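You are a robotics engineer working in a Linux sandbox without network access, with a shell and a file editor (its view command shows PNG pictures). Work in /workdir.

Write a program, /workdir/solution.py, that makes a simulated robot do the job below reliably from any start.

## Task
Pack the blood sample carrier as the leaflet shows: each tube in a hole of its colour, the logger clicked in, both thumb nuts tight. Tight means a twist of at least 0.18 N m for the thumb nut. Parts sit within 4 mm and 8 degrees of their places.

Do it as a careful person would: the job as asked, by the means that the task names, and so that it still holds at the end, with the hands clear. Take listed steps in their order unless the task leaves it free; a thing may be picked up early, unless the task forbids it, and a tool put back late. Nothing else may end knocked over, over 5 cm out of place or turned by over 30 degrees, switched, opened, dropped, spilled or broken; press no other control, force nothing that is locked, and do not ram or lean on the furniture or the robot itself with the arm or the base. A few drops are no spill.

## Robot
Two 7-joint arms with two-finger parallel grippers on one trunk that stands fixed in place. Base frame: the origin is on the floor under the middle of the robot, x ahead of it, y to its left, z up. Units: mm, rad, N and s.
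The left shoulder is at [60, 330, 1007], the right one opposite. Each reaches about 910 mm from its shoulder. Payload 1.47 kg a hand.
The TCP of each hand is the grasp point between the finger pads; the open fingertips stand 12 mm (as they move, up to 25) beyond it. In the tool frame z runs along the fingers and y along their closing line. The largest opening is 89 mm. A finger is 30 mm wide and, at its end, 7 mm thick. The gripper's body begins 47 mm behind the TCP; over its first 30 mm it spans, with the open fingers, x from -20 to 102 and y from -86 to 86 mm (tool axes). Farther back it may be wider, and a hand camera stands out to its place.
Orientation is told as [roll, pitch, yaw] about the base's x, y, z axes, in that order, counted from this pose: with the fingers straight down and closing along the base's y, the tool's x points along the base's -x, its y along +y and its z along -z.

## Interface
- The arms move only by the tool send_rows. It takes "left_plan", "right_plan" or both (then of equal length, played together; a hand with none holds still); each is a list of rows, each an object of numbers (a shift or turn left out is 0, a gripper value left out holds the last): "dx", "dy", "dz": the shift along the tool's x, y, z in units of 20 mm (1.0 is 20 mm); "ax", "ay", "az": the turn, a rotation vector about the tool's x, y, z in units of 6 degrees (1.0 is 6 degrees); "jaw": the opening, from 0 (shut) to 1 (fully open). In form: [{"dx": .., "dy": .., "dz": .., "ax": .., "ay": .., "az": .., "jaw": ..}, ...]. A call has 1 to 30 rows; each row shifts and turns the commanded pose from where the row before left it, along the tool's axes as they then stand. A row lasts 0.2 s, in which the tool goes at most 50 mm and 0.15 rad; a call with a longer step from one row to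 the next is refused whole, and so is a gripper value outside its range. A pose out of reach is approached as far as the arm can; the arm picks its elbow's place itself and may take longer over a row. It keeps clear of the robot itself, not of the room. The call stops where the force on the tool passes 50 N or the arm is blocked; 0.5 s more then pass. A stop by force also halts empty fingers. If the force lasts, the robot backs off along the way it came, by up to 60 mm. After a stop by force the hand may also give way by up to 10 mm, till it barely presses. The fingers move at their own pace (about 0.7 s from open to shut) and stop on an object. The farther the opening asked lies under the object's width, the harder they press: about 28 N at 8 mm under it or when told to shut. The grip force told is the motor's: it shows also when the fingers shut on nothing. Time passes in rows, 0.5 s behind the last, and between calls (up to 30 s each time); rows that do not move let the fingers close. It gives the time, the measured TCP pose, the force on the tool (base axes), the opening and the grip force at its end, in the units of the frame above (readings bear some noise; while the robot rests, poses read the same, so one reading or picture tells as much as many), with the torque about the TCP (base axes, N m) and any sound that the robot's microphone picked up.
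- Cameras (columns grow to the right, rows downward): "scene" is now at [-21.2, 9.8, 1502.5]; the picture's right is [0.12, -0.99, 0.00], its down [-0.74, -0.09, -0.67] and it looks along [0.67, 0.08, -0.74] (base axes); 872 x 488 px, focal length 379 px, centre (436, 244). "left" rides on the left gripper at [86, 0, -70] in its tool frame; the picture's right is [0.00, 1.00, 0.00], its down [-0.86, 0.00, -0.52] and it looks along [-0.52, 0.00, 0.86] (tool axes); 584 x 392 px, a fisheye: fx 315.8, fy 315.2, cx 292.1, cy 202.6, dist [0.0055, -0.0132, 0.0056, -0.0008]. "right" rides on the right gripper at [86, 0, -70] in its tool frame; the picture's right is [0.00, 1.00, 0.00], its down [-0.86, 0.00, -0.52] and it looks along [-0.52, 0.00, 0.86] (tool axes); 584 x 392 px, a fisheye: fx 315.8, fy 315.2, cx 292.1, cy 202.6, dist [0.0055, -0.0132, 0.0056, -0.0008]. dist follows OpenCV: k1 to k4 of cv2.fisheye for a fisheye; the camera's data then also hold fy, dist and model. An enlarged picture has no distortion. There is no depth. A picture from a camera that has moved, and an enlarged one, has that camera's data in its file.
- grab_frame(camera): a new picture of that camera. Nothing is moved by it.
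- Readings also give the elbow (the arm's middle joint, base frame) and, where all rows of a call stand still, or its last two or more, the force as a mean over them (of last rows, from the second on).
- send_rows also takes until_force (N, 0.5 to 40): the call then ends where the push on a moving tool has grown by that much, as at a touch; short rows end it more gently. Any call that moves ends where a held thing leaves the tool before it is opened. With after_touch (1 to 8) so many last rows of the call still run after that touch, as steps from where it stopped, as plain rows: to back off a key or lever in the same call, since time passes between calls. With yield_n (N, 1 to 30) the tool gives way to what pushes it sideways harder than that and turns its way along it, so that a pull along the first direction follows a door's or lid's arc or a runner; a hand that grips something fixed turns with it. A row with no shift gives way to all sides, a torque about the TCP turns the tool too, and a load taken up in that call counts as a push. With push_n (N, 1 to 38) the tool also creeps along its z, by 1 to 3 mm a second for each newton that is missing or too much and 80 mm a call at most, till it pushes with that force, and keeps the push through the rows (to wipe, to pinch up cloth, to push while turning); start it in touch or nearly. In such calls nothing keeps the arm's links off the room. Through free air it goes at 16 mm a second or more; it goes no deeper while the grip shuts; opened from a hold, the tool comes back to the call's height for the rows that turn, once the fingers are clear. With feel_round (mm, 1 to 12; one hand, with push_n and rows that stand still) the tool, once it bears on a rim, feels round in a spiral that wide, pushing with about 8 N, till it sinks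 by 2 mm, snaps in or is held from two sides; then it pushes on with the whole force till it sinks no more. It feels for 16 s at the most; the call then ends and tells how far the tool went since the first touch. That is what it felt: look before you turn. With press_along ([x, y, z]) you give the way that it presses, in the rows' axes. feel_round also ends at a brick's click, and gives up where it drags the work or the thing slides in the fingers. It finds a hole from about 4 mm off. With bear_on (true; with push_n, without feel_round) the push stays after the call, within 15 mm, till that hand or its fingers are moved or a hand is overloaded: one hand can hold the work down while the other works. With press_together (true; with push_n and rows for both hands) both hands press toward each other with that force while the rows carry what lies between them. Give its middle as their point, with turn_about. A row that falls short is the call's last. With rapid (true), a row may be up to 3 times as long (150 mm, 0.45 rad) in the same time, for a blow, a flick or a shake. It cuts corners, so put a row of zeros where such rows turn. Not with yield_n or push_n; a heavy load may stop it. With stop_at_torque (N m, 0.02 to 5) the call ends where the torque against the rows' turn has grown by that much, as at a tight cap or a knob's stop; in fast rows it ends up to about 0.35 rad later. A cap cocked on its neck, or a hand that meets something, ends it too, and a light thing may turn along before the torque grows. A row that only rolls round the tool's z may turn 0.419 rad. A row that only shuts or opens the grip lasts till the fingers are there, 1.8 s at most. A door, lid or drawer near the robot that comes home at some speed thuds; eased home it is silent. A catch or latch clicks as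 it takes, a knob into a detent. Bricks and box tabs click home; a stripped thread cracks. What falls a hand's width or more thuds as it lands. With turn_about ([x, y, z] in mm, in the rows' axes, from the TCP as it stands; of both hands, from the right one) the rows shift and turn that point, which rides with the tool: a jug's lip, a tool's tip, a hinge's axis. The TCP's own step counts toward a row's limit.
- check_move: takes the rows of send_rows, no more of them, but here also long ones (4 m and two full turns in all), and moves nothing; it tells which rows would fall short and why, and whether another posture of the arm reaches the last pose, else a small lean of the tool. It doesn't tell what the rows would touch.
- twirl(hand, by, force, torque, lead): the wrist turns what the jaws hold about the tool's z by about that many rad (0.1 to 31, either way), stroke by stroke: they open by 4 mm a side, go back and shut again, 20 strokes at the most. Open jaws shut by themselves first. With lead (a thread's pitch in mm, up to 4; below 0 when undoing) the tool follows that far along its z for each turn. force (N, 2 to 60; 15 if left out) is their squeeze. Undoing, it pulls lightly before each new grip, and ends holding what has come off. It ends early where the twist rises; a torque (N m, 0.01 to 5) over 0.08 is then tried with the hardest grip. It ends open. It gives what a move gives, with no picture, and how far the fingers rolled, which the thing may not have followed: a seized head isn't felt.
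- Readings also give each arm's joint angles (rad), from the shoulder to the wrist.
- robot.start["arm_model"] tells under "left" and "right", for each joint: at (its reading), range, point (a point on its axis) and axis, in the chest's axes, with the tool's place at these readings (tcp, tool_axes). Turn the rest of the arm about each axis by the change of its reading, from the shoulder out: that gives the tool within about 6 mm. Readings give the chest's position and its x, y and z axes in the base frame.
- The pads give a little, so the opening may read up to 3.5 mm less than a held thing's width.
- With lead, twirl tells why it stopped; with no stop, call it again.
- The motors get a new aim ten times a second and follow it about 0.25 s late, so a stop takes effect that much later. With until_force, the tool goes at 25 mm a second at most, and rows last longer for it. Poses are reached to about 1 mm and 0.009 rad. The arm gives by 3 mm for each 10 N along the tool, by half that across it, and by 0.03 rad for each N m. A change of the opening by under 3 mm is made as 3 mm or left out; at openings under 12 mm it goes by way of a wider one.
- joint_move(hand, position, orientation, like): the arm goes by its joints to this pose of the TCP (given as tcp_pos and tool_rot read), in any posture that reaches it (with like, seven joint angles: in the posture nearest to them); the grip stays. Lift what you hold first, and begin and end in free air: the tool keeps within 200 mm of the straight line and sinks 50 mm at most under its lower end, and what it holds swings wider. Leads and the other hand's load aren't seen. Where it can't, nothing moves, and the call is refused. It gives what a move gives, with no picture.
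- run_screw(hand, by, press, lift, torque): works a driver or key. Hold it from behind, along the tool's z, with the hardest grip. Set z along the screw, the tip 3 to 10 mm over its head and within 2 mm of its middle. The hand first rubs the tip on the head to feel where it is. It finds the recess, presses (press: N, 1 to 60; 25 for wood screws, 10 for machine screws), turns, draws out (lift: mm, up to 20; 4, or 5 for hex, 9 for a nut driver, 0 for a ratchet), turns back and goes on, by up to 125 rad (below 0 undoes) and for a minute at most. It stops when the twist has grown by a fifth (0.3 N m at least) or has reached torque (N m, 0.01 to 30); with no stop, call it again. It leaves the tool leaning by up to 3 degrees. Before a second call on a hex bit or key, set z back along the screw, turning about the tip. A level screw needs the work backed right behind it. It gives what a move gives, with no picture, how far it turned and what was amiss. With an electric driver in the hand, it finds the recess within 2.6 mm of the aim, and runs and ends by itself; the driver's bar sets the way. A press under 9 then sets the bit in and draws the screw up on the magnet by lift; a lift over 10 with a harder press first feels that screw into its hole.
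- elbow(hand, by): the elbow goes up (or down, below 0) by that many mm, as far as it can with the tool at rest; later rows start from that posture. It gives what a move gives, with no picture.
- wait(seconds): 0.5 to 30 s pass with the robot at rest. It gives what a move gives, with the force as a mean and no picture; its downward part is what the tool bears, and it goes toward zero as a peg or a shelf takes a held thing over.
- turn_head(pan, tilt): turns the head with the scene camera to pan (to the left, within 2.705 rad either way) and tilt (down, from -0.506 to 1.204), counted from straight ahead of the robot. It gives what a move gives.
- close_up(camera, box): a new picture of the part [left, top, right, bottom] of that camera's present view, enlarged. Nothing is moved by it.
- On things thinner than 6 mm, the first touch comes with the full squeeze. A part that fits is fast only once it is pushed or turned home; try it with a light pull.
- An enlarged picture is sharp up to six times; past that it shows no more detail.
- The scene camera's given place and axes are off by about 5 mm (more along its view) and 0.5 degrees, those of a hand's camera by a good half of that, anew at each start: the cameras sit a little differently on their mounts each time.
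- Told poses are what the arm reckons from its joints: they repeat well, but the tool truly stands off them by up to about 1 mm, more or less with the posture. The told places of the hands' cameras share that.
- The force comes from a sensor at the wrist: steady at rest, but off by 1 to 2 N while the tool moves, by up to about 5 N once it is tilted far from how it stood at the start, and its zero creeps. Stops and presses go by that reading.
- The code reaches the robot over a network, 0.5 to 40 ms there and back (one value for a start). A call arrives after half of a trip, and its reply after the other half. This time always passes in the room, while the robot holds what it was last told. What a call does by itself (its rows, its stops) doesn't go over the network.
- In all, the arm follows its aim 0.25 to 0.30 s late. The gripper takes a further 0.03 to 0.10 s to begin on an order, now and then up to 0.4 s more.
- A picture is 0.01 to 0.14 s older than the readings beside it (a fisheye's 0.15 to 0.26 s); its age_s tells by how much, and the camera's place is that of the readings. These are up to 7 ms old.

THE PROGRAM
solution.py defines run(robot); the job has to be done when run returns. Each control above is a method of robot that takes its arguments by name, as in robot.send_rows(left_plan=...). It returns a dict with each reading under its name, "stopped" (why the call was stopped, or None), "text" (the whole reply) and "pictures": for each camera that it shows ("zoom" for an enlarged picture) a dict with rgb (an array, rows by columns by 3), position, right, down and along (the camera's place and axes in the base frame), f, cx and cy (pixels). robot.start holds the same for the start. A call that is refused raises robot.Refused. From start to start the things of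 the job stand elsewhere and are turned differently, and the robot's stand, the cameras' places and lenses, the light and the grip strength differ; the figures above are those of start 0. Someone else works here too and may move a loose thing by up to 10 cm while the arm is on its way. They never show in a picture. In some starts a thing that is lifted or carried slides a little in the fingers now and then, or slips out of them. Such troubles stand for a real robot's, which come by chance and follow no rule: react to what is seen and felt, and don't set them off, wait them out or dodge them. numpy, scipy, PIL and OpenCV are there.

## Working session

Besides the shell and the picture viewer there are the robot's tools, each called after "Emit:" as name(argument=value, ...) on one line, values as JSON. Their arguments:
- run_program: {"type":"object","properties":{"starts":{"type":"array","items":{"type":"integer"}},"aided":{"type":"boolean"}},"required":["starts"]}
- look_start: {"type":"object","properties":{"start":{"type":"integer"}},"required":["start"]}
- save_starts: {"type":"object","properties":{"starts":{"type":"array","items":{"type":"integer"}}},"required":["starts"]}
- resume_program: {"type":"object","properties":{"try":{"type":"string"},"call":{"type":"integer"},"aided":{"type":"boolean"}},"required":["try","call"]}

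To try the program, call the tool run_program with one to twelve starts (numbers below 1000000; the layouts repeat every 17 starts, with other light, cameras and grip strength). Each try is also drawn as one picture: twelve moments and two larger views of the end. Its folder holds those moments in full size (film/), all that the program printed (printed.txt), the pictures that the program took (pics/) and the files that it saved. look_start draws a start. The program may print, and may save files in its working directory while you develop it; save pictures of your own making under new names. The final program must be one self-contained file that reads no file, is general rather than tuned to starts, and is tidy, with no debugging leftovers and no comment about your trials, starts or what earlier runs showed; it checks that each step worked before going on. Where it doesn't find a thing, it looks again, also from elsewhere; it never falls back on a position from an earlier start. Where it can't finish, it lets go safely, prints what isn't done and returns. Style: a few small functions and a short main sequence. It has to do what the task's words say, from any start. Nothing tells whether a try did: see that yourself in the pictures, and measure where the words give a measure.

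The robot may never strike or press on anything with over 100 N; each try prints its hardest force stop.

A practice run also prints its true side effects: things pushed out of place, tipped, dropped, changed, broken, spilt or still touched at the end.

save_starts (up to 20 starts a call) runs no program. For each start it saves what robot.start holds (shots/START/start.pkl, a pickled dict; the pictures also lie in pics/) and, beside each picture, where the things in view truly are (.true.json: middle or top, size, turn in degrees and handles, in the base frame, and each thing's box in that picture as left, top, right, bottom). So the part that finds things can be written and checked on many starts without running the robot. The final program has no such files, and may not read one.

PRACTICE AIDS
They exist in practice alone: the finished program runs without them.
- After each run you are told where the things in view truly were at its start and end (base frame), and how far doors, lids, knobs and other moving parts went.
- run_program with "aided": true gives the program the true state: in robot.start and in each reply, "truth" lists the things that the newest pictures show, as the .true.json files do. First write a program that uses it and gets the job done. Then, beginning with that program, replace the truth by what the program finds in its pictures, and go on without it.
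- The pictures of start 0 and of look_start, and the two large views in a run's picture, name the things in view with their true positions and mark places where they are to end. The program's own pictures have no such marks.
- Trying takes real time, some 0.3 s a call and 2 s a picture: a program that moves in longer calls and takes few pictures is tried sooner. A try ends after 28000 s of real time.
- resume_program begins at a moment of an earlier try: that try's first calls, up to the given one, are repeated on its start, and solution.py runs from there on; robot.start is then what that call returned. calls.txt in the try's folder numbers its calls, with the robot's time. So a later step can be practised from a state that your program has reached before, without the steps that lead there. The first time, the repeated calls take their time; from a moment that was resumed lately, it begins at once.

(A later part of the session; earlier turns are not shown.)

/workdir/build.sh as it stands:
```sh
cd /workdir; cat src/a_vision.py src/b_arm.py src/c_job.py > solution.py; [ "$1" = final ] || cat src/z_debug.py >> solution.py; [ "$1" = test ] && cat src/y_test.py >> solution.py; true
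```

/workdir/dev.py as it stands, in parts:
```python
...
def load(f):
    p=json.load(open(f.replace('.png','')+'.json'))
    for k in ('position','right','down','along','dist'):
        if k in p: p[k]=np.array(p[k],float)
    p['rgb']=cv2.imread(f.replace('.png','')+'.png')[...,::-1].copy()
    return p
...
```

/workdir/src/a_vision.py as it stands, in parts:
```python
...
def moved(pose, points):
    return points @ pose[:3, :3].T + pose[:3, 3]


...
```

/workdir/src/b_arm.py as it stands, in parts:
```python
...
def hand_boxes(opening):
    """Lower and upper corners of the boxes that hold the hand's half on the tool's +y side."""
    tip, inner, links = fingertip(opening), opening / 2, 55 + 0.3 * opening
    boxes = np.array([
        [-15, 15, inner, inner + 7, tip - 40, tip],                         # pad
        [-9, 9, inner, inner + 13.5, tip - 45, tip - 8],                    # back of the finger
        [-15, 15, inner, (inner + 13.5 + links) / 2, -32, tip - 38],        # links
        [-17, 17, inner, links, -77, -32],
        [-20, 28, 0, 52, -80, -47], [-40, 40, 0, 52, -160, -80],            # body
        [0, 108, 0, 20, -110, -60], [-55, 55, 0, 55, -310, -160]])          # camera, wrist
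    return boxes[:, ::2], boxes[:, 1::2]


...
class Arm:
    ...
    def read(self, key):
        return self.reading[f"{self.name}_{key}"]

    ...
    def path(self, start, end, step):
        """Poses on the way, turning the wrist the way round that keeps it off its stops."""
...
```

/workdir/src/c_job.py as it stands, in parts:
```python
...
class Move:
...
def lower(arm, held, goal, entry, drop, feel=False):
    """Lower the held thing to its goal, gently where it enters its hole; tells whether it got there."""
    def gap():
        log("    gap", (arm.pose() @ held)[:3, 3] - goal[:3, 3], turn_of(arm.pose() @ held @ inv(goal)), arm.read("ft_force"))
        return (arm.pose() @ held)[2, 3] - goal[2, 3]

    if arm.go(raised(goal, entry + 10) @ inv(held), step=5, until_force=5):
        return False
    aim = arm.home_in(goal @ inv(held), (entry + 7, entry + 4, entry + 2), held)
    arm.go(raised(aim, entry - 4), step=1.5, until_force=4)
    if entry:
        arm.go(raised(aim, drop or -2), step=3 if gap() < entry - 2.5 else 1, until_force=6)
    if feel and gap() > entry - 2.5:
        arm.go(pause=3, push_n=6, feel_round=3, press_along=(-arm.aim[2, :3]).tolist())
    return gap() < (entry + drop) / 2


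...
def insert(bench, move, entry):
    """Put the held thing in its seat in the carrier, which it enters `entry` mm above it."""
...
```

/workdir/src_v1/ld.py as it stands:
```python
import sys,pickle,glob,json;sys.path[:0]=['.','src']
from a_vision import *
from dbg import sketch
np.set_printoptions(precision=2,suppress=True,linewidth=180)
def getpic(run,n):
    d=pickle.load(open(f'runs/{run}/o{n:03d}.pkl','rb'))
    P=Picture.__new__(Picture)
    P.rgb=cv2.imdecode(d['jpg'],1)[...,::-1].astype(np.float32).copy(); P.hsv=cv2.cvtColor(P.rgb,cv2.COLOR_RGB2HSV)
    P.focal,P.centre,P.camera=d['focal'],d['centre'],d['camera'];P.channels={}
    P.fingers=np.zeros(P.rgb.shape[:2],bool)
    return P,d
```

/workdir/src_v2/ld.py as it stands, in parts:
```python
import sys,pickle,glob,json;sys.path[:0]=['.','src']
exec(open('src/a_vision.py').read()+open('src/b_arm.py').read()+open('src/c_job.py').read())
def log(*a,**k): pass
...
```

```bash
cd /workdir && cut -c1-400 runs/048_start125/log.txt | head -40
```

```text
##### make the thumb nuts reachable 75 
detour <540.0 -60.0 740.0|0.0 0.0 -30.0> 
== thumb nut left 1.70 width 28 lean 20.00 drop 0 [-0.7 0.1 0.3 1.7 0.1 1.2 -0.3] 
  at thumb nut 0.97 1.00 <778.1 121.8 740.0|-0.0 -0.0 -2.4> #1
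  at thumb nut 1.00 1.00 <778.1 122.0 740.0|-0.0 -0.0 -2.4> #2
      s 7 {'until_force': 5} [0.7 0.4 10.3] <771.6 122.8 782.4|177.1 -3.5 30.6> [1.5, -0.4, 0.1] [0.04, 0.18, 0.04] 36.00 [0.08, 0.991, 0.335, 1.232, -0.567, 0.67, 0.583] stopped in row 7 (left hand): the force on the tool changed by as much as was asked; the commanded pose now lies on the row's line, as far along as the tool got 
        near carrier 13.69 [-53.7 -13.6 -107.8] [685.5 139.7 866.0] 
        near thumb nut 3.67 [-4.4 14.3 24.3] [775.1 108.4 758.0] 
        near leaflet 19.14 [124.6 -21.8 -50.7] [872.8 140.5 872.0] 
TROUBLE the fingers met something at the thumb nut 
##### make the thumb nuts reachable 90 
review 0.99 <681.1 46.0 740.0|0.0 0.0 -90.2> <681.4 45.7 740.0|0.0 0.0 -90.6> #3
review 0.99 <681.1 46.0 740.0|0.0 0.0 -90.2> <681.4 45.7 740.0|0.0 0.0 -90.6> #4
detour <540.0 -60.0 740.0|0.0 0.0 -30.0> 
== thumb nut left 1.70 width 28 lean 20.00 drop 0 [0.1 0.4 0.6 1.6 -0.6 1.0 1.1] 
  at thumb nut 0.97 1.00 <778.0 122.1 740.0|-0.0 -0.0 -2.4> #5
  at thumb nut 1.00 1.00 <777.8 121.9 740.0|-0.0 -0.0 -2.4> #6
      s 7 {'until_force': 5} [0.2 0.6 6.7] <771.4 122.8 778.9|177.1 -4.0 30.2> [1.9, -1.0, 0.9] [0.12, 0.26, 0.06] 36.00 [0.024, 1.023, 0.429, 1.216, -0.672, 0.703, 0.621] stopped in row 7 (left hand): the force on the tool changed by as much as was asked; the commanded pose now lies on the row's line, as far along as the tool got 
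        near carrier 13.90 [-53.9 -13.4 -111.2] [684.4 140.0 866.0] 
        near thumb nut 3.55 [-3.1 14.4 21.0] [774.8 108.3 758.0] 
        near leaflet 18.66 [125.7 -22.4 -54.5] [872.8 140.5 872.0] 
TROUBLE the fingers met something at the thumb nut 
##### make the thumb nuts reachable 111 
review 0.99 <680.7 46.3 740.0|0.0 -0.0 -90.0> <681.1 46.0 740.0|0.0 0.0 -90.2> #7
review 0.99 <680.7 46.3 740.0|0.0 -0.0 -90.0> <681.1 46.0 740.0|0.0 0.0 -90.2> #8
detour <540.0 -60.0 740.0|0.0 0.0 -30.0> 
== thumb nut left 1.68 width 28 lean 20.00 drop 0 [0.0 0.4 0.6 1.6 -0.6 1.0 1.1] 
  at thumb nut 0.94 1.00 <778.0 121.9 740.0|-0.0 -0.0 -2.4> #9
  at thumb nut 1.00 1.00 <778.1 122.2 740.0|-0.0 -0.0 -2.4> #10
  gripped 28.00 22.00 <-1.5 0.5 2.4|-0.1 0.8 0.0> 
      s 4 {'until_force': 4} [0.4 -0.3 3.5] <534.9 -57.2 775.0|167.1 -44.4 28.5> [1.1, -0.4, 0.6] [0.06, 0.18, 0.0] 28.00 [0.115, 0.705, 0.604, 1.887, -0.965, 0.469, 0.853] stopped in row 4 (left hand): the force on the tool changed by as much as was asked; the commanded pose now lies on the row's line, as far along as the tool got 
    gap [0.3 -0.3 0.0] [-0.001 -0.002 0.003] [1.1, -0.4, 0.6] 
```

```bash
cd /workdir && python3 dropt.py 045_start125 75 1 0 '
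L, R = bench.arms
def jm(arm, pose):
    ang = Rotation.from_matrix(pose[:3, :3] @ np.diag([-1, 1, -1])).as_euler("xyz")
    arm.call("joint_move", hand=arm.name, position=pose[:3, 3].tolist(), orientation=ang.tolist()); arm.aim = arm.pose()
bench.park(L); bench.park(R)
P = frame(500, 170, 960)
L.go(P @ tool(0, 0), jaw=36)
jm(R, R.viewpoint(np.array([500, 170, 1080]), 380, tool(np.pi / 2, 1.6)))
for k, (h, j) in enumerate(((0, 36), (np.pi / 2, 36), (-np.pi / 2, 36), (-np.pi / 2, 89), (-np.pi / 2, 16), (np.pi * 0.75, 16))):
    L.go(P @ tool(h, 0), jaw=j); L.go(pause=4)
    pic = R.look([100, 0, 484, 384]); log("hand", L.pose(), pic=pic)
    pickle.dump(dict(hand=L.pose(), width=L.read("width"), camera=pic.camera, focal=pic.focal, centre=pic.centre, rgb=pic.rgb), open("hand%d.pkl" % k, "wb"))
return'
```

```text
(no output)
```

Emit:
resume_program(try="045_start125", call=75)

```text
start 125: the program ran to its end; ended at 148 s after 28 calls; force stops 0; side effects: none; picture: runs/049_start125/film.png
truly, at the start (base frame, mm): sample carrier middle [682.0, 46.0, 803.0], turned -90.0 degrees; white tube rack middle [560.0, 250.0, 761.0], turned -109.0 degrees; carrier lid middle [696.0, -279.0, 796.0], turned 98.0 degrees; purple sample tube middle [698.0, 278.0, 788.0], turned -127.0 degrees; purple sample tube middle [705.0, 223.0, 788.0], turned -127.0 degrees; red sample tube middle [747.0, 342.0, 788.0], turned -77.0 degrees; red sample tube middle [753.0, 287.0, 788.0], turned -77.0 degrees; yellow sample tube middle [674.0, 246.0, 788.0], turned -152.0 degrees; yellow sample tube middle [777.0, 319.0, 788.0], turned -152.0 degrees; green sample tube middle [723.0, 310.0, 788.0], turned -102.0 degrees; green sample tube middle [729.0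, 255.0, 788.0], turned -102.0 degrees; cool pack middle [544.0, -175.0, 784.0], turned 120.0 degrees; cool pack middle [806.0, 4.0, 784.0], turned 96.0 degrees; temperature logger middle [519.0, 83.0, 782.0], turned -82.0 degrees; thumb nut middle [570.0, 33.0, 749.0], turned -115.0 degrees; thumb nut middle [779.0, 122.0, 749.0], turned -122.0 degrees
truly, at the end (base frame, mm): sample carrier middle [682.0, 46.0, 803.0], turned -90.0 degrees; white tube rack middle [560.0, 250.0, 761.0], turned -109.0 degrees; carrier lid middle [696.0, -279.0, 796.0], turned 98.0 degrees; purple sample tube middle [698.0, 278.0, 788.0], turned -127.0 degrees; purple sample tube middle [705.0, 223.0, 788.0], turned -127.0 degrees; red sample tube middle [747.0, 342.0, 788.0], turned -77.0 degrees; red sample tube middle [753.0, 287.0, 788.0], turned -77.0 degrees; yellow sample tube middle [674.0, 246.0, 788.0], turned -152.0 degrees; yellow sample tube middle [777.0, 319.0, 788.0], turned -152.0 degrees; green sample tube middle [723.0, 310.0, 788.0], turned -102.0 degrees; green sample tube middle [729.0, 255.0, 788.0], turned -102.0 degrees; cool pack middle [544.0, -175.0, 784.0], turned 120.0 degrees; cool pack middle [806.0, 4.0, 784.0], turned 96.0 degrees; temperature logger middle [519.0, 83.0, 782.0], turned -82.0 degrees; thumb nut middle [570.0, 33.0, 749.0], turned -115.0 degrees; thumb nut middle [779.0, 122.0, 749.0], turned -122.0 degrees
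```

```bash
cd /workdir && cat > handview.py <<'E'
import sys; sys.path.insert(0,'src')
import pickle, cv2, numpy as np
src=open('src/a_vision.py').read()+open('src/b_arm.py').read(); exec(src)
ims=[]
for k in map(int,sys.argv[1:]):
    d=pickle.load(open(f'runs/049_start125/hand{k}.pkl','rb'))
    # rectify onto the plane through the tool axis facing the camera
    H=d['hand']; c=moved(inv(H),d['camera'][:3,3]); ax=0 if abs(c[1])>abs(c[0]) else 1
    S=2.4; us=np.arange(-110,125,1/S); zs=np.arange(-300,40,1/S)
    U,Z=np.meshgrid(us,zs); P=np.zeros(U.shape+(3,)); P[...,ax]=U; P[...,2]=Z
    s=moved(inv(d['camera'])@H,P.reshape(-1,3)); px=(s[:,:2]/s[:,2:]*d['focal']+d['centre']).reshape(U.shape+(2,)).astype(np.float32)
    im=cv2.remap(np.clip(d['rgb'],0,255)[...,::-1].astype(np.float32),px[...,0],px[...,1],cv2.INTER_LINEAR)
    im=np.ascontiguousarray(((im/255)**0.6*255).astype(np.uint8))
    T=lambda u,z:(int((u+110)*S),int((z+300)*S))
    lo,hi=hand_boxes(d['width'])
    for a,b in zip(lo,hi):
        for sg in ((1,) if ax==0 else (1,-1)): cv2.rectangle(im,T(sg*a[ax],a[2]),T(sg*b[ax],b[2]),(0,255,255),1)
    for z in range(-300,40,20): cv2.putText(im,str(z),T(-108,z+2),0,.35,(255,255,0),1)
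    for u in range(-100,125,20): cv2.putText(im,str(u),T(u-3,36),0,.35,(255,255,0),1); cv2.line(im,T(u,26),T(u,31),(255,255,0),1)
    print(k,'camera in tool',c.round(),d['width']); ims.append(im)
cv2.imwrite('m.png',np.hstack(ims))
E
python3 handview.py 0 1 2
```

```text
0 camera in tool [   1.  358. -237.] 36.0
1 camera in tool [-359.    0. -236.] 36.0
2 camera in tool [ 359.   -2. -236.] 36.0
```

View /workdir/m.png

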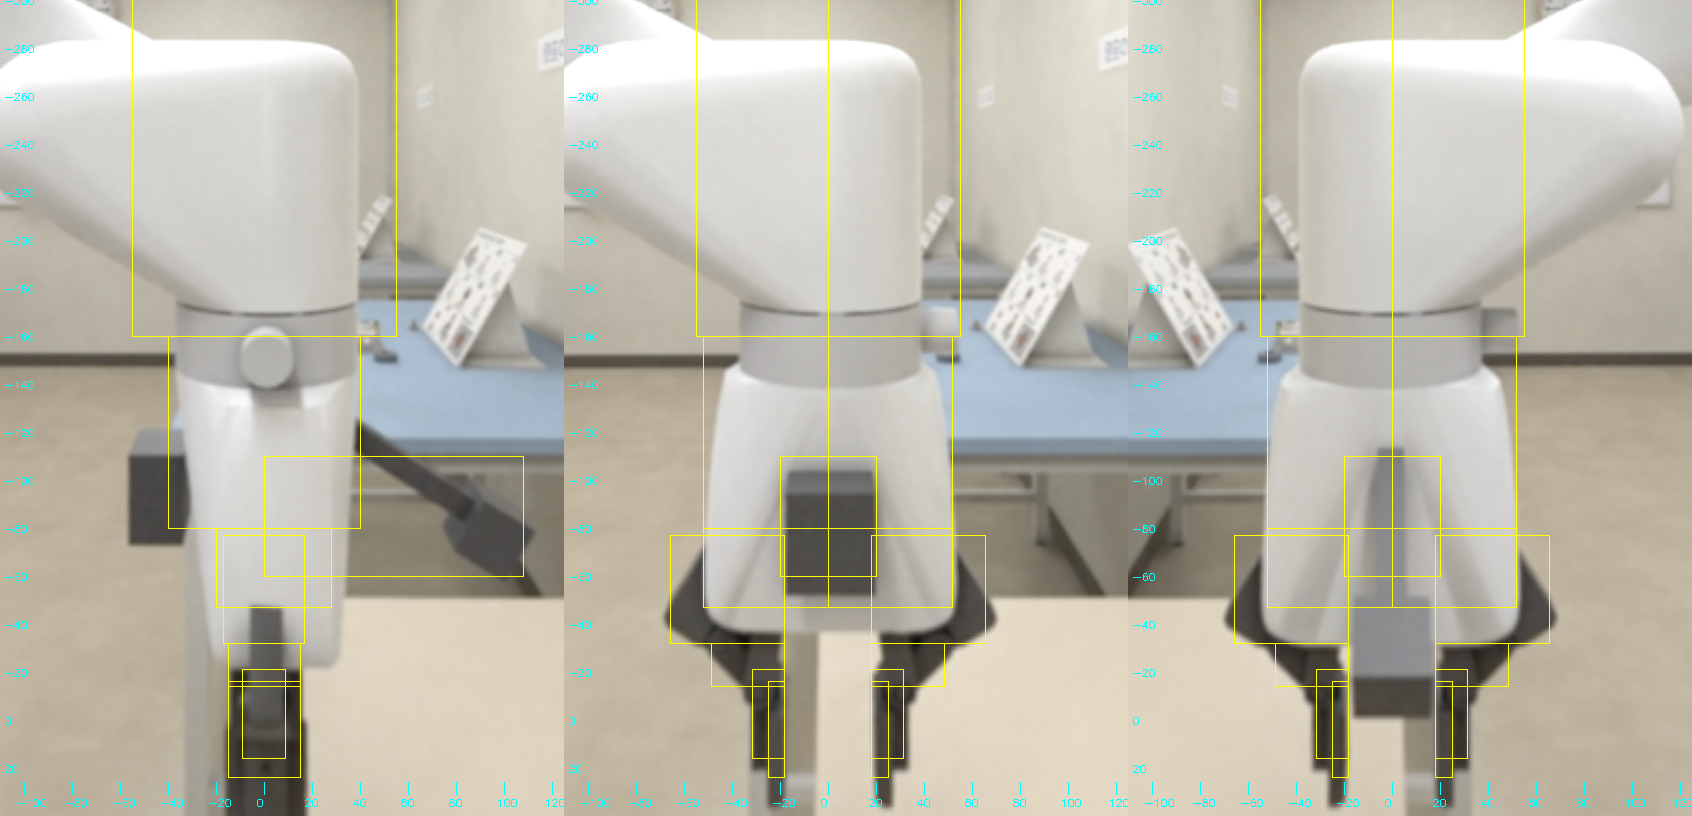

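```bash
cd /workdir && python3 handview.py 3 4 && python3 -c "
import cv2; im=cv2.imread('m.png'); cv2.imwrite('m.png', im[380:])"; cat src/plan1.py
```

```text
3 camera in tool [ 359.   -2. -236.] 88.8
4 camera in tool [ 359.   -2. -236.] 15.6
from ld import *
import time
def sim(n):
    b=world(n); out=[]; t0=time.time()
    def pick(bench,m): bench.things.remove(m.thing); out.append(f"{m.thing.kind.name.split()[-1][:3]}{m.arm.name[0]}{np.degrees(np.arccos(-m.grip.pose[2,2])):.0f}/{m.cost:.0f}"+(f"d{m.drop}" if m.drop else "")) if m.cost>3.5 or not m.thing.kind.base else 0
    def set_down(bench,m,pose): m.thing.pose=pose; bench.things.append(m.thing); out.append(f"->({pose[0,3]:.0f},{pose[1,3]:.0f})")
    def insert(bench,m,entry): m.thing.seat=inv(bench.carrier.pose)@m.goal; m.thing.pose=m.goal; bench.things.append(m.thing)
    globals_=pack.__globals__; globals_.update(pick=pick,set_down=set_down,insert=insert,check_seat=lambda *a:0)
    for name,action,*args in list(steps())[1:]:
        try:
            if action in (pack,free_nuts): action(b,*args)
            elif action is screw_down:
                nut=next(t for t in b.things if t.kind is NUT and t.seat is not None and abs(t.seat[0,3]-args[0])<1); arm,g,h=stroke(b,nut); out.append(f"S{arm.name[0]}{np.degrees(np.arccos(-g.pose[2,2])):.0f}:{np.degrees(h[0]-h[-1]):.0f}")
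            else: press_pose(b)
        except Trouble as e: out.append('!!'+str(e))
    print(n,f'{time.time()-t0:.0f}s',' '.join(out))
for n in (map(int,sys.argv[1:]) if sys.argv[1:] else range(17)): sim(n)
```

View /workdir/m.png

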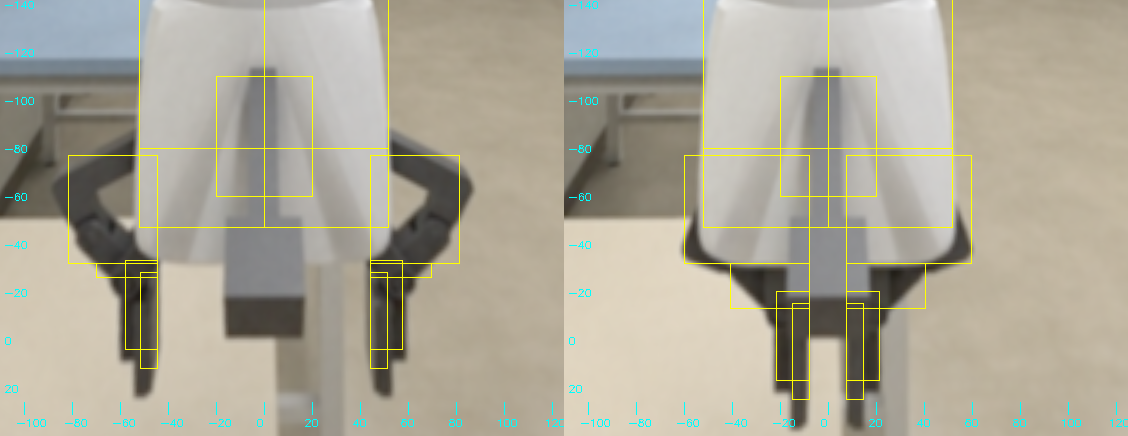

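```bash
cd /workdir && python3 - <<'E'
p='src/b_arm.py'; s=open(p).read()
s=s.replace("55 + 0.3 * opening","55 + 0.35 * opening")
s=s.replace("""        [-20, 28, 0, 52, -80, -47], [-40, 40, 0, 52, -160, -80],            # body
""","""        [-22, 28, 0, 52, -80, -47], [-38, 38, 0, 52, -160, -80],            # body
        [-55, 0, 0, 16, -117, -79],                                         # box on its back
""")
open(p,'w').write(s)
p='src/c_job.py'; s=open(p).read()
s=s.replace("    return gap() < (entry + drop) / 2\n","    return gap() < entry - 4.5\n")
open(p,'w').write(s)
E
sed -i 's/check_seat=lambda \*a:0/sits=lambda *a:1/' src/plan1.py; cat src/ld.py; sh build.sh; cd src; (for g in "0 1 2 3" "4 5 6 7" "8 9 10 11" "12 13 14 15 16"; do python3 plan1.py $g & done; wait) 2>&1 | sort -n
```

```text
import sys,pickle,glob,json;sys.path[:0]=['.','src']
exec(open('src/a_vision.py').read()+open('src/b_arm.py').read()+open('src/c_job.py').read())
def log(*a,**k): pass
from dbg import sketch
np.set_printoptions(precision=2,suppress=True,linewidth=180)
def getpic(run,n):
    d=pickle.load(open(f'runs/{run}/o{n:03d}.pkl','rb'))
    P=Picture.__new__(Picture)
    P.rgb=cv2.imdecode(d['jpg'],1)[...,::-1].astype(np.float32).copy(); P.hsv=cv2.cvtColor(P.rgb,cv2.COLOR_RGB2HSV)
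    P.focal,P.centre,P.camera=d['focal'],d['centre'],d['camera'];P.channels={}
    low, high = hand_boxes(d['width'])
    P.fingers=P.cover([moved(d['hand'], np.array(list(product(*zip(a, b)))) * (1, side, 1)) for a, b in zip(low[:4], high[:4]) for side in (1, -1)])>0
    return P,d
class R: pass
KINDS={'sample carrier':CARRIER,'white tube rack':RACK,'carrier lid':LID,'temperature logger':LOGGER,'cool pack':PACK,'thumb nut':NUT,**{c+' sample tube':k for c,k in TUBES.items()}}
def world(n):
    from dev import load
    r=R(); r.start=pickle.load(open(f'shots/{n}/start.pkl','rb')); b=Bench(r)
    for t in json.load(open(f'shots/{n}/pics/000_scene.true.json'))['things']:
        k=KINDS[t['name']]; b.things.append(Thing(k,frame(*t['centre'][:2],BENCH+k.base,np.radians(t['yaw'])),faced=True))
    b.carrier=b.things[0]
    d=glob.glob(f'runs/00[89]_start{n}')[0]; ps=[]
    for k,f in enumerate(('008','010','014','016')):
        p=load(f'{d}/pics/{f}_zoom')
        if k%2==0: g=np.array([150,135,112])/np.median(p['rgb'][100:440].reshape(-1,3),0)
        ps.append(Picture(p,g,np.eye(4),np.zeros(3),[]))
    b.pics=ps
    b.leaflet=leaflet_points(ps)
    b.extent=np.vstack([t.solids()[0] for t in b.things])
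    tubes = np.array([t.pose[:2, 3] for t in b.things if t.kind.base]); x, y = np.linalg.svd(tubes - tubes.mean(0))[2][0]
    b.things.append(Thing(STAND, frame(*tubes.mean(0), BENCH, np.arctan2(y, x))))
    return b
         ~~~~^^^^^^^^^^^^^^^^^^^
         ~~~~^^^^^^^^^^^^^^^^^^^
         ~~~~^^^^^^^^^^^^^^^^^^^
         ~~~~^^^^^^^^^^^^^^^^^^^
    exec(open('src/a_vision.py').read()+open('src/b_arm.py').read()+open('src/c_job.py').read())
    exec(open('src/a_vision.py').read()+open('src/b_arm.py').read()+open('src/c_job.py').read())
    exec(open('src/a_vision.py').read()+open('src/b_arm.py').read()+open('src/c_job.py').read())
    exec(open('src/a_vision.py').read()+open('src/b_arm.py').read()+open('src/c_job.py').read())
    from ld import *
    from ld import *
    from ld import *
    from ld import *
  File "/workdir/src/ld.py", line 2, in <module>
  File "/workdir/src/ld.py", line 2, in <module>
  File "/workdir/src/ld.py", line 2, in <module>
  File "/workdir/src/ld.py", line 2, in <module>
  File "/workdir/src/plan1.py", line 1, in <module>
  File "/workdir/src/plan1.py", line 1, in <module>
  File "/workdir/src/plan1.py", line 1, in <module>
  File "/workdir/src/plan1.py", line 1, in <module>
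FileNotFoundError: [Errno 2] No such file or directory: 'src/a_vision.py'
FileNotFoundError: [Errno 2] No such file or directory: 'src/a_vision.py'
FileNotFoundError: [Errno 2] No such file or directory: 'src/a_vision.py'
FileNotFoundError: [Errno 2] No such file or directory: 'src/a_vision.py'
Traceback (most recent call last):
Traceback (most recent call last):
Traceback (most recent call last):
Traceback (most recent call last):
```

```bash
cd /workdir; nproc; (for g in "0 1 2 3" "4 5 6 7" "8 9 10 11" "12 13 14 15 16"; do python3 src/plan1.py $g & done; wait) 2>&1 | sort -n
```

```text
2








                                                                     ~~~^^^
                                                                     ~~~^^^
                                                                     ~~~^^^
                                                                     ~~~^^^
                                   ~~~~~~^^^^^^^^^
                                   ~~~~~~^^^^^^^^^
                                   ~~~~~~^^^^^^^^^
                                   ~~~~~~^^^^^^^^^
    for n in (map(int,sys.argv[1:]) if sys.argv[1:] else range(17)): sim(n)
    for n in (map(int,sys.argv[1:]) if sys.argv[1:] else range(17)): sim(n)
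    for n in (map(int,sys.argv[1:]) if sys.argv[1:] else range(17)): sim(n)
    for n in (map(int,sys.argv[1:]) if sys.argv[1:] else range(17)): sim(n)
    if action in (pack,free_nuts): action(b,*args)
    if action in (pack,free_nuts): action(b,*args)
    if action in (pack,free_nuts): action(b,*args)
    if action in (pack,free_nuts): action(b,*args)
  File "/workdir/src/plan1.py", line 11, in sim
  File "/workdir/src/plan1.py", line 11, in sim
  File "/workdir/src/plan1.py", line 11, in sim
  File "/workdir/src/plan1.py", line 11, in sim
  File "/workdir/src/plan1.py", line 17, in <module>
  File "/workdir/src/plan1.py", line 17, in <module>
  File "/workdir/src/plan1.py", line 17, in <module>
  File "/workdir/src/plan1.py", line 17, in <module>
  File "<string>", line 445, in call
  File "<string>", line 445, in call
  File "<string>", line 445, in call
  File "<string>", line 445, in call
  File "<string>", line 446, in call
  File "<string>", line 446, in call
  File "<string>", line 446, in call
  File "<string>", line 446, in call
  File "<string>", line 461, in send
  File "<string>", line 461, in send
  File "<string>", line 461, in send
  File "<string>", line 461, in send
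  File "<string>", line 476, in <genexpr>
  File "<string>", line 476, in <genexpr>
  File "<string>", line 476, in <genexpr>
  File "<string>", line 476, in <genexpr>
  File "<string>", line 476, in go
  File "<string>", line 476, in go
  File "<string>", line 476, in go
  File "<string>", line 476, in go
  File "<string>", line 502, in look
  File "<string>", line 502, in look
  File "<string>", line 502, in look
  File "<string>", line 502, in look
  File "<string>", line 923, in pack
  File "<string>", line 923, in pack
  File "<string>", line 923, in pack
  File "<string>", line 923, in pack
AttributeError: 'R' object has no attribute 'Refused'
AttributeError: 'R' object has no attribute 'Refused'
AttributeError: 'R' object has no attribute 'Refused'
AttributeError: 'R' object has no attribute 'Refused'
AttributeError: 'R' object has no attribute 'send_rows'
AttributeError: 'R' object has no attribute 'send_rows'
AttributeError: 'R' object has no attribute 'send_rows'
AttributeError: 'R' object has no attribute 'send_rows'
During handling of the above exception, another exception occurred:
During handling of the above exception, another exception occurred:
During handling of the above exception, another exception occurred:
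During handling of the above exception, another exception occurred:
Traceback (most recent call last):
Traceback (most recent call last):
Traceback (most recent call last):
Traceback (most recent call last):
Traceback (most recent call last):
Traceback (most recent call last):
Traceback (most recent call last):
Traceback (most recent call last):
```

```bash
cd /workdir; sed -i 's/^def sim(n):/Arm.look=lambda *a:None\ndef sim(n):/' src/plan1.py; (for g in "0 1 2 3 4 5 6 7" "8 9 10 11 12 13 14 15 16"; do OMP_NUM_THREADS=1 python3 src/plan1.py $g 2>&1 | tail -9 & done; wait) | sort -n
```

```text
0 4s racl10/4 tubl25/4 tubl5/4d17 pacl15/3 pacr25/2 ->(540,-40) pacl15/3 logl20/5d13 lidl40/3 nutl10/1 nutr15/2 Sl10:127 Sl15:127
1 4s racl25/8 tubl25/4d8 tubl20/4d17 tubl25/4d8 tubr35/4d8 pacr15/3 pacr10/1 logr15/5d13 lidr10/1 nutr20/2 nutl30/3 Sl15:113 Sr0:183
2 4s racl10/3 tubl15/5d17 tubl20/4d17 tubl25/4d17 pacl5/2 pacl35/4 logl5/3 lidr25/2 nutl5/1 nutl25/2 Sl0:183 Sl25:85
3 4s racl15/4 tubl15/4d17 tubl10/4d17 tubl20/4d17 tubl20/4d17 pacl20/5d14 pacr15/3 logl25/5d13 lidr25/2 nutl25/2 nutr20/2 Sl10:155 Sr0:183
4 4s nutl25/2 ->(540,-40) racl10/3 tubl10/4d17 tubl15/4d17 tubl15/4d17 pacr15/3 pacr10/2 logl30/4d7 lidr10/1 nutr10/2 nutl25/2 Sl0:183 Sr0:183
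5 3s racl15/3 tubl10/4d17 tubl15/4d17 tubl20/4d17 pacr25/5d14 pacr20/4d14 logl25/5d13 lidr20/2 nutl5/1 nutr20/2 Sl0:183 Sr10:127
6 5s nutl15/2 ->(540,-60) racl10/3 tubl10/4d17 pacl15/4 pacl40/3 ->(540,-180) pacr15/3 logl20/5 lidr20/2 nutl0/1 nutl25/2 Sl0:183 Sr0:183
7 4s racl20/5 tubl15/4d17 tubl10/4d17 pacl20/4d14 pacr10/2 logr25/5d7 lidr20/2 nutl15/2 nutr0/1 Sl15:127 Sr0:183
8 5s nutr5/1 ->(600,-260) racr30/6 tubl5/4d17 tubl15/4d17 pacr0/1 pacr0/1 logr15/3 lidr15/2 nutl20/2 nutr10/2 Sl0:183 Sr0:183
9 4s racl10/4 tubl5/4d17 pacl5/1 pacl20/4d14 logl15/3 lidr30/2 nutl25/2 nutr20/2 Sl0:183 Sl20:113
10 4s racl0/1 ->(620,240) racr25/5 tubl30/4d8 tubl25/4d8 tubl25/4d8 tubl35/4d8 tubl30/4d8 pacr20/5d14 pacr10/2 logr30/5d7 lidr15/2 nutr20/2 nutr25/2 Sr25:113 Sr0:183
11 4s racr10/6 tubl30/4 tubl15/4d17 tubl20/4d17 tubr35/4d8 pacr10/2 pacr5/2 logr10/4 lidr5/1 nutr5/1 nutr30/2 Sr0:183 Sr0:183
12 4s racl10/3 tubl5/4d17 pacl10/1 pacl25/4d14 logl15/4 lidr20/2 nutl15/2 nutl25/2 Sl0:183 Sr0:183
13 4s racl20/3 tubr35/6d17 tubl30/5d17 tubl25/4d17 tubl25/4d8 pacr5/1 pacr5/2 logr0/3 lidr10/1 nutr10/1 nutr10/2 Sr10:141 Sl0:183
14 4s nutl25/2 ->(560,140) racl10/2 tubl15/4d17 tubl20/4d17 tubl20/4d17 pacl5/1 pacl15/2 logl10/4 lidr25/2 nutl25/2 nutr5/1 Sl0:183 Sr0:183
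15 4s racl15/3 ->(620,120) racr20/3 tubl25/4d8 tubl20/4d17 tubl25/4d8 tubl20/4d17 tubl30/4d8 tubl25/4d8 pacl30/6d14 pacr15/2 logr35/4d7 lidr25/2 nutl20/2 nutr5/1 Sl20:85 Sr0:183
16 3s racl10/3 tubl10/4d17 tubl10/4d17 pacl15/3 pacl25/7d14 logl20/5d13 lidr40/4 nutl10/1 nutr15/2 Sl5:169 Sl15:113
```

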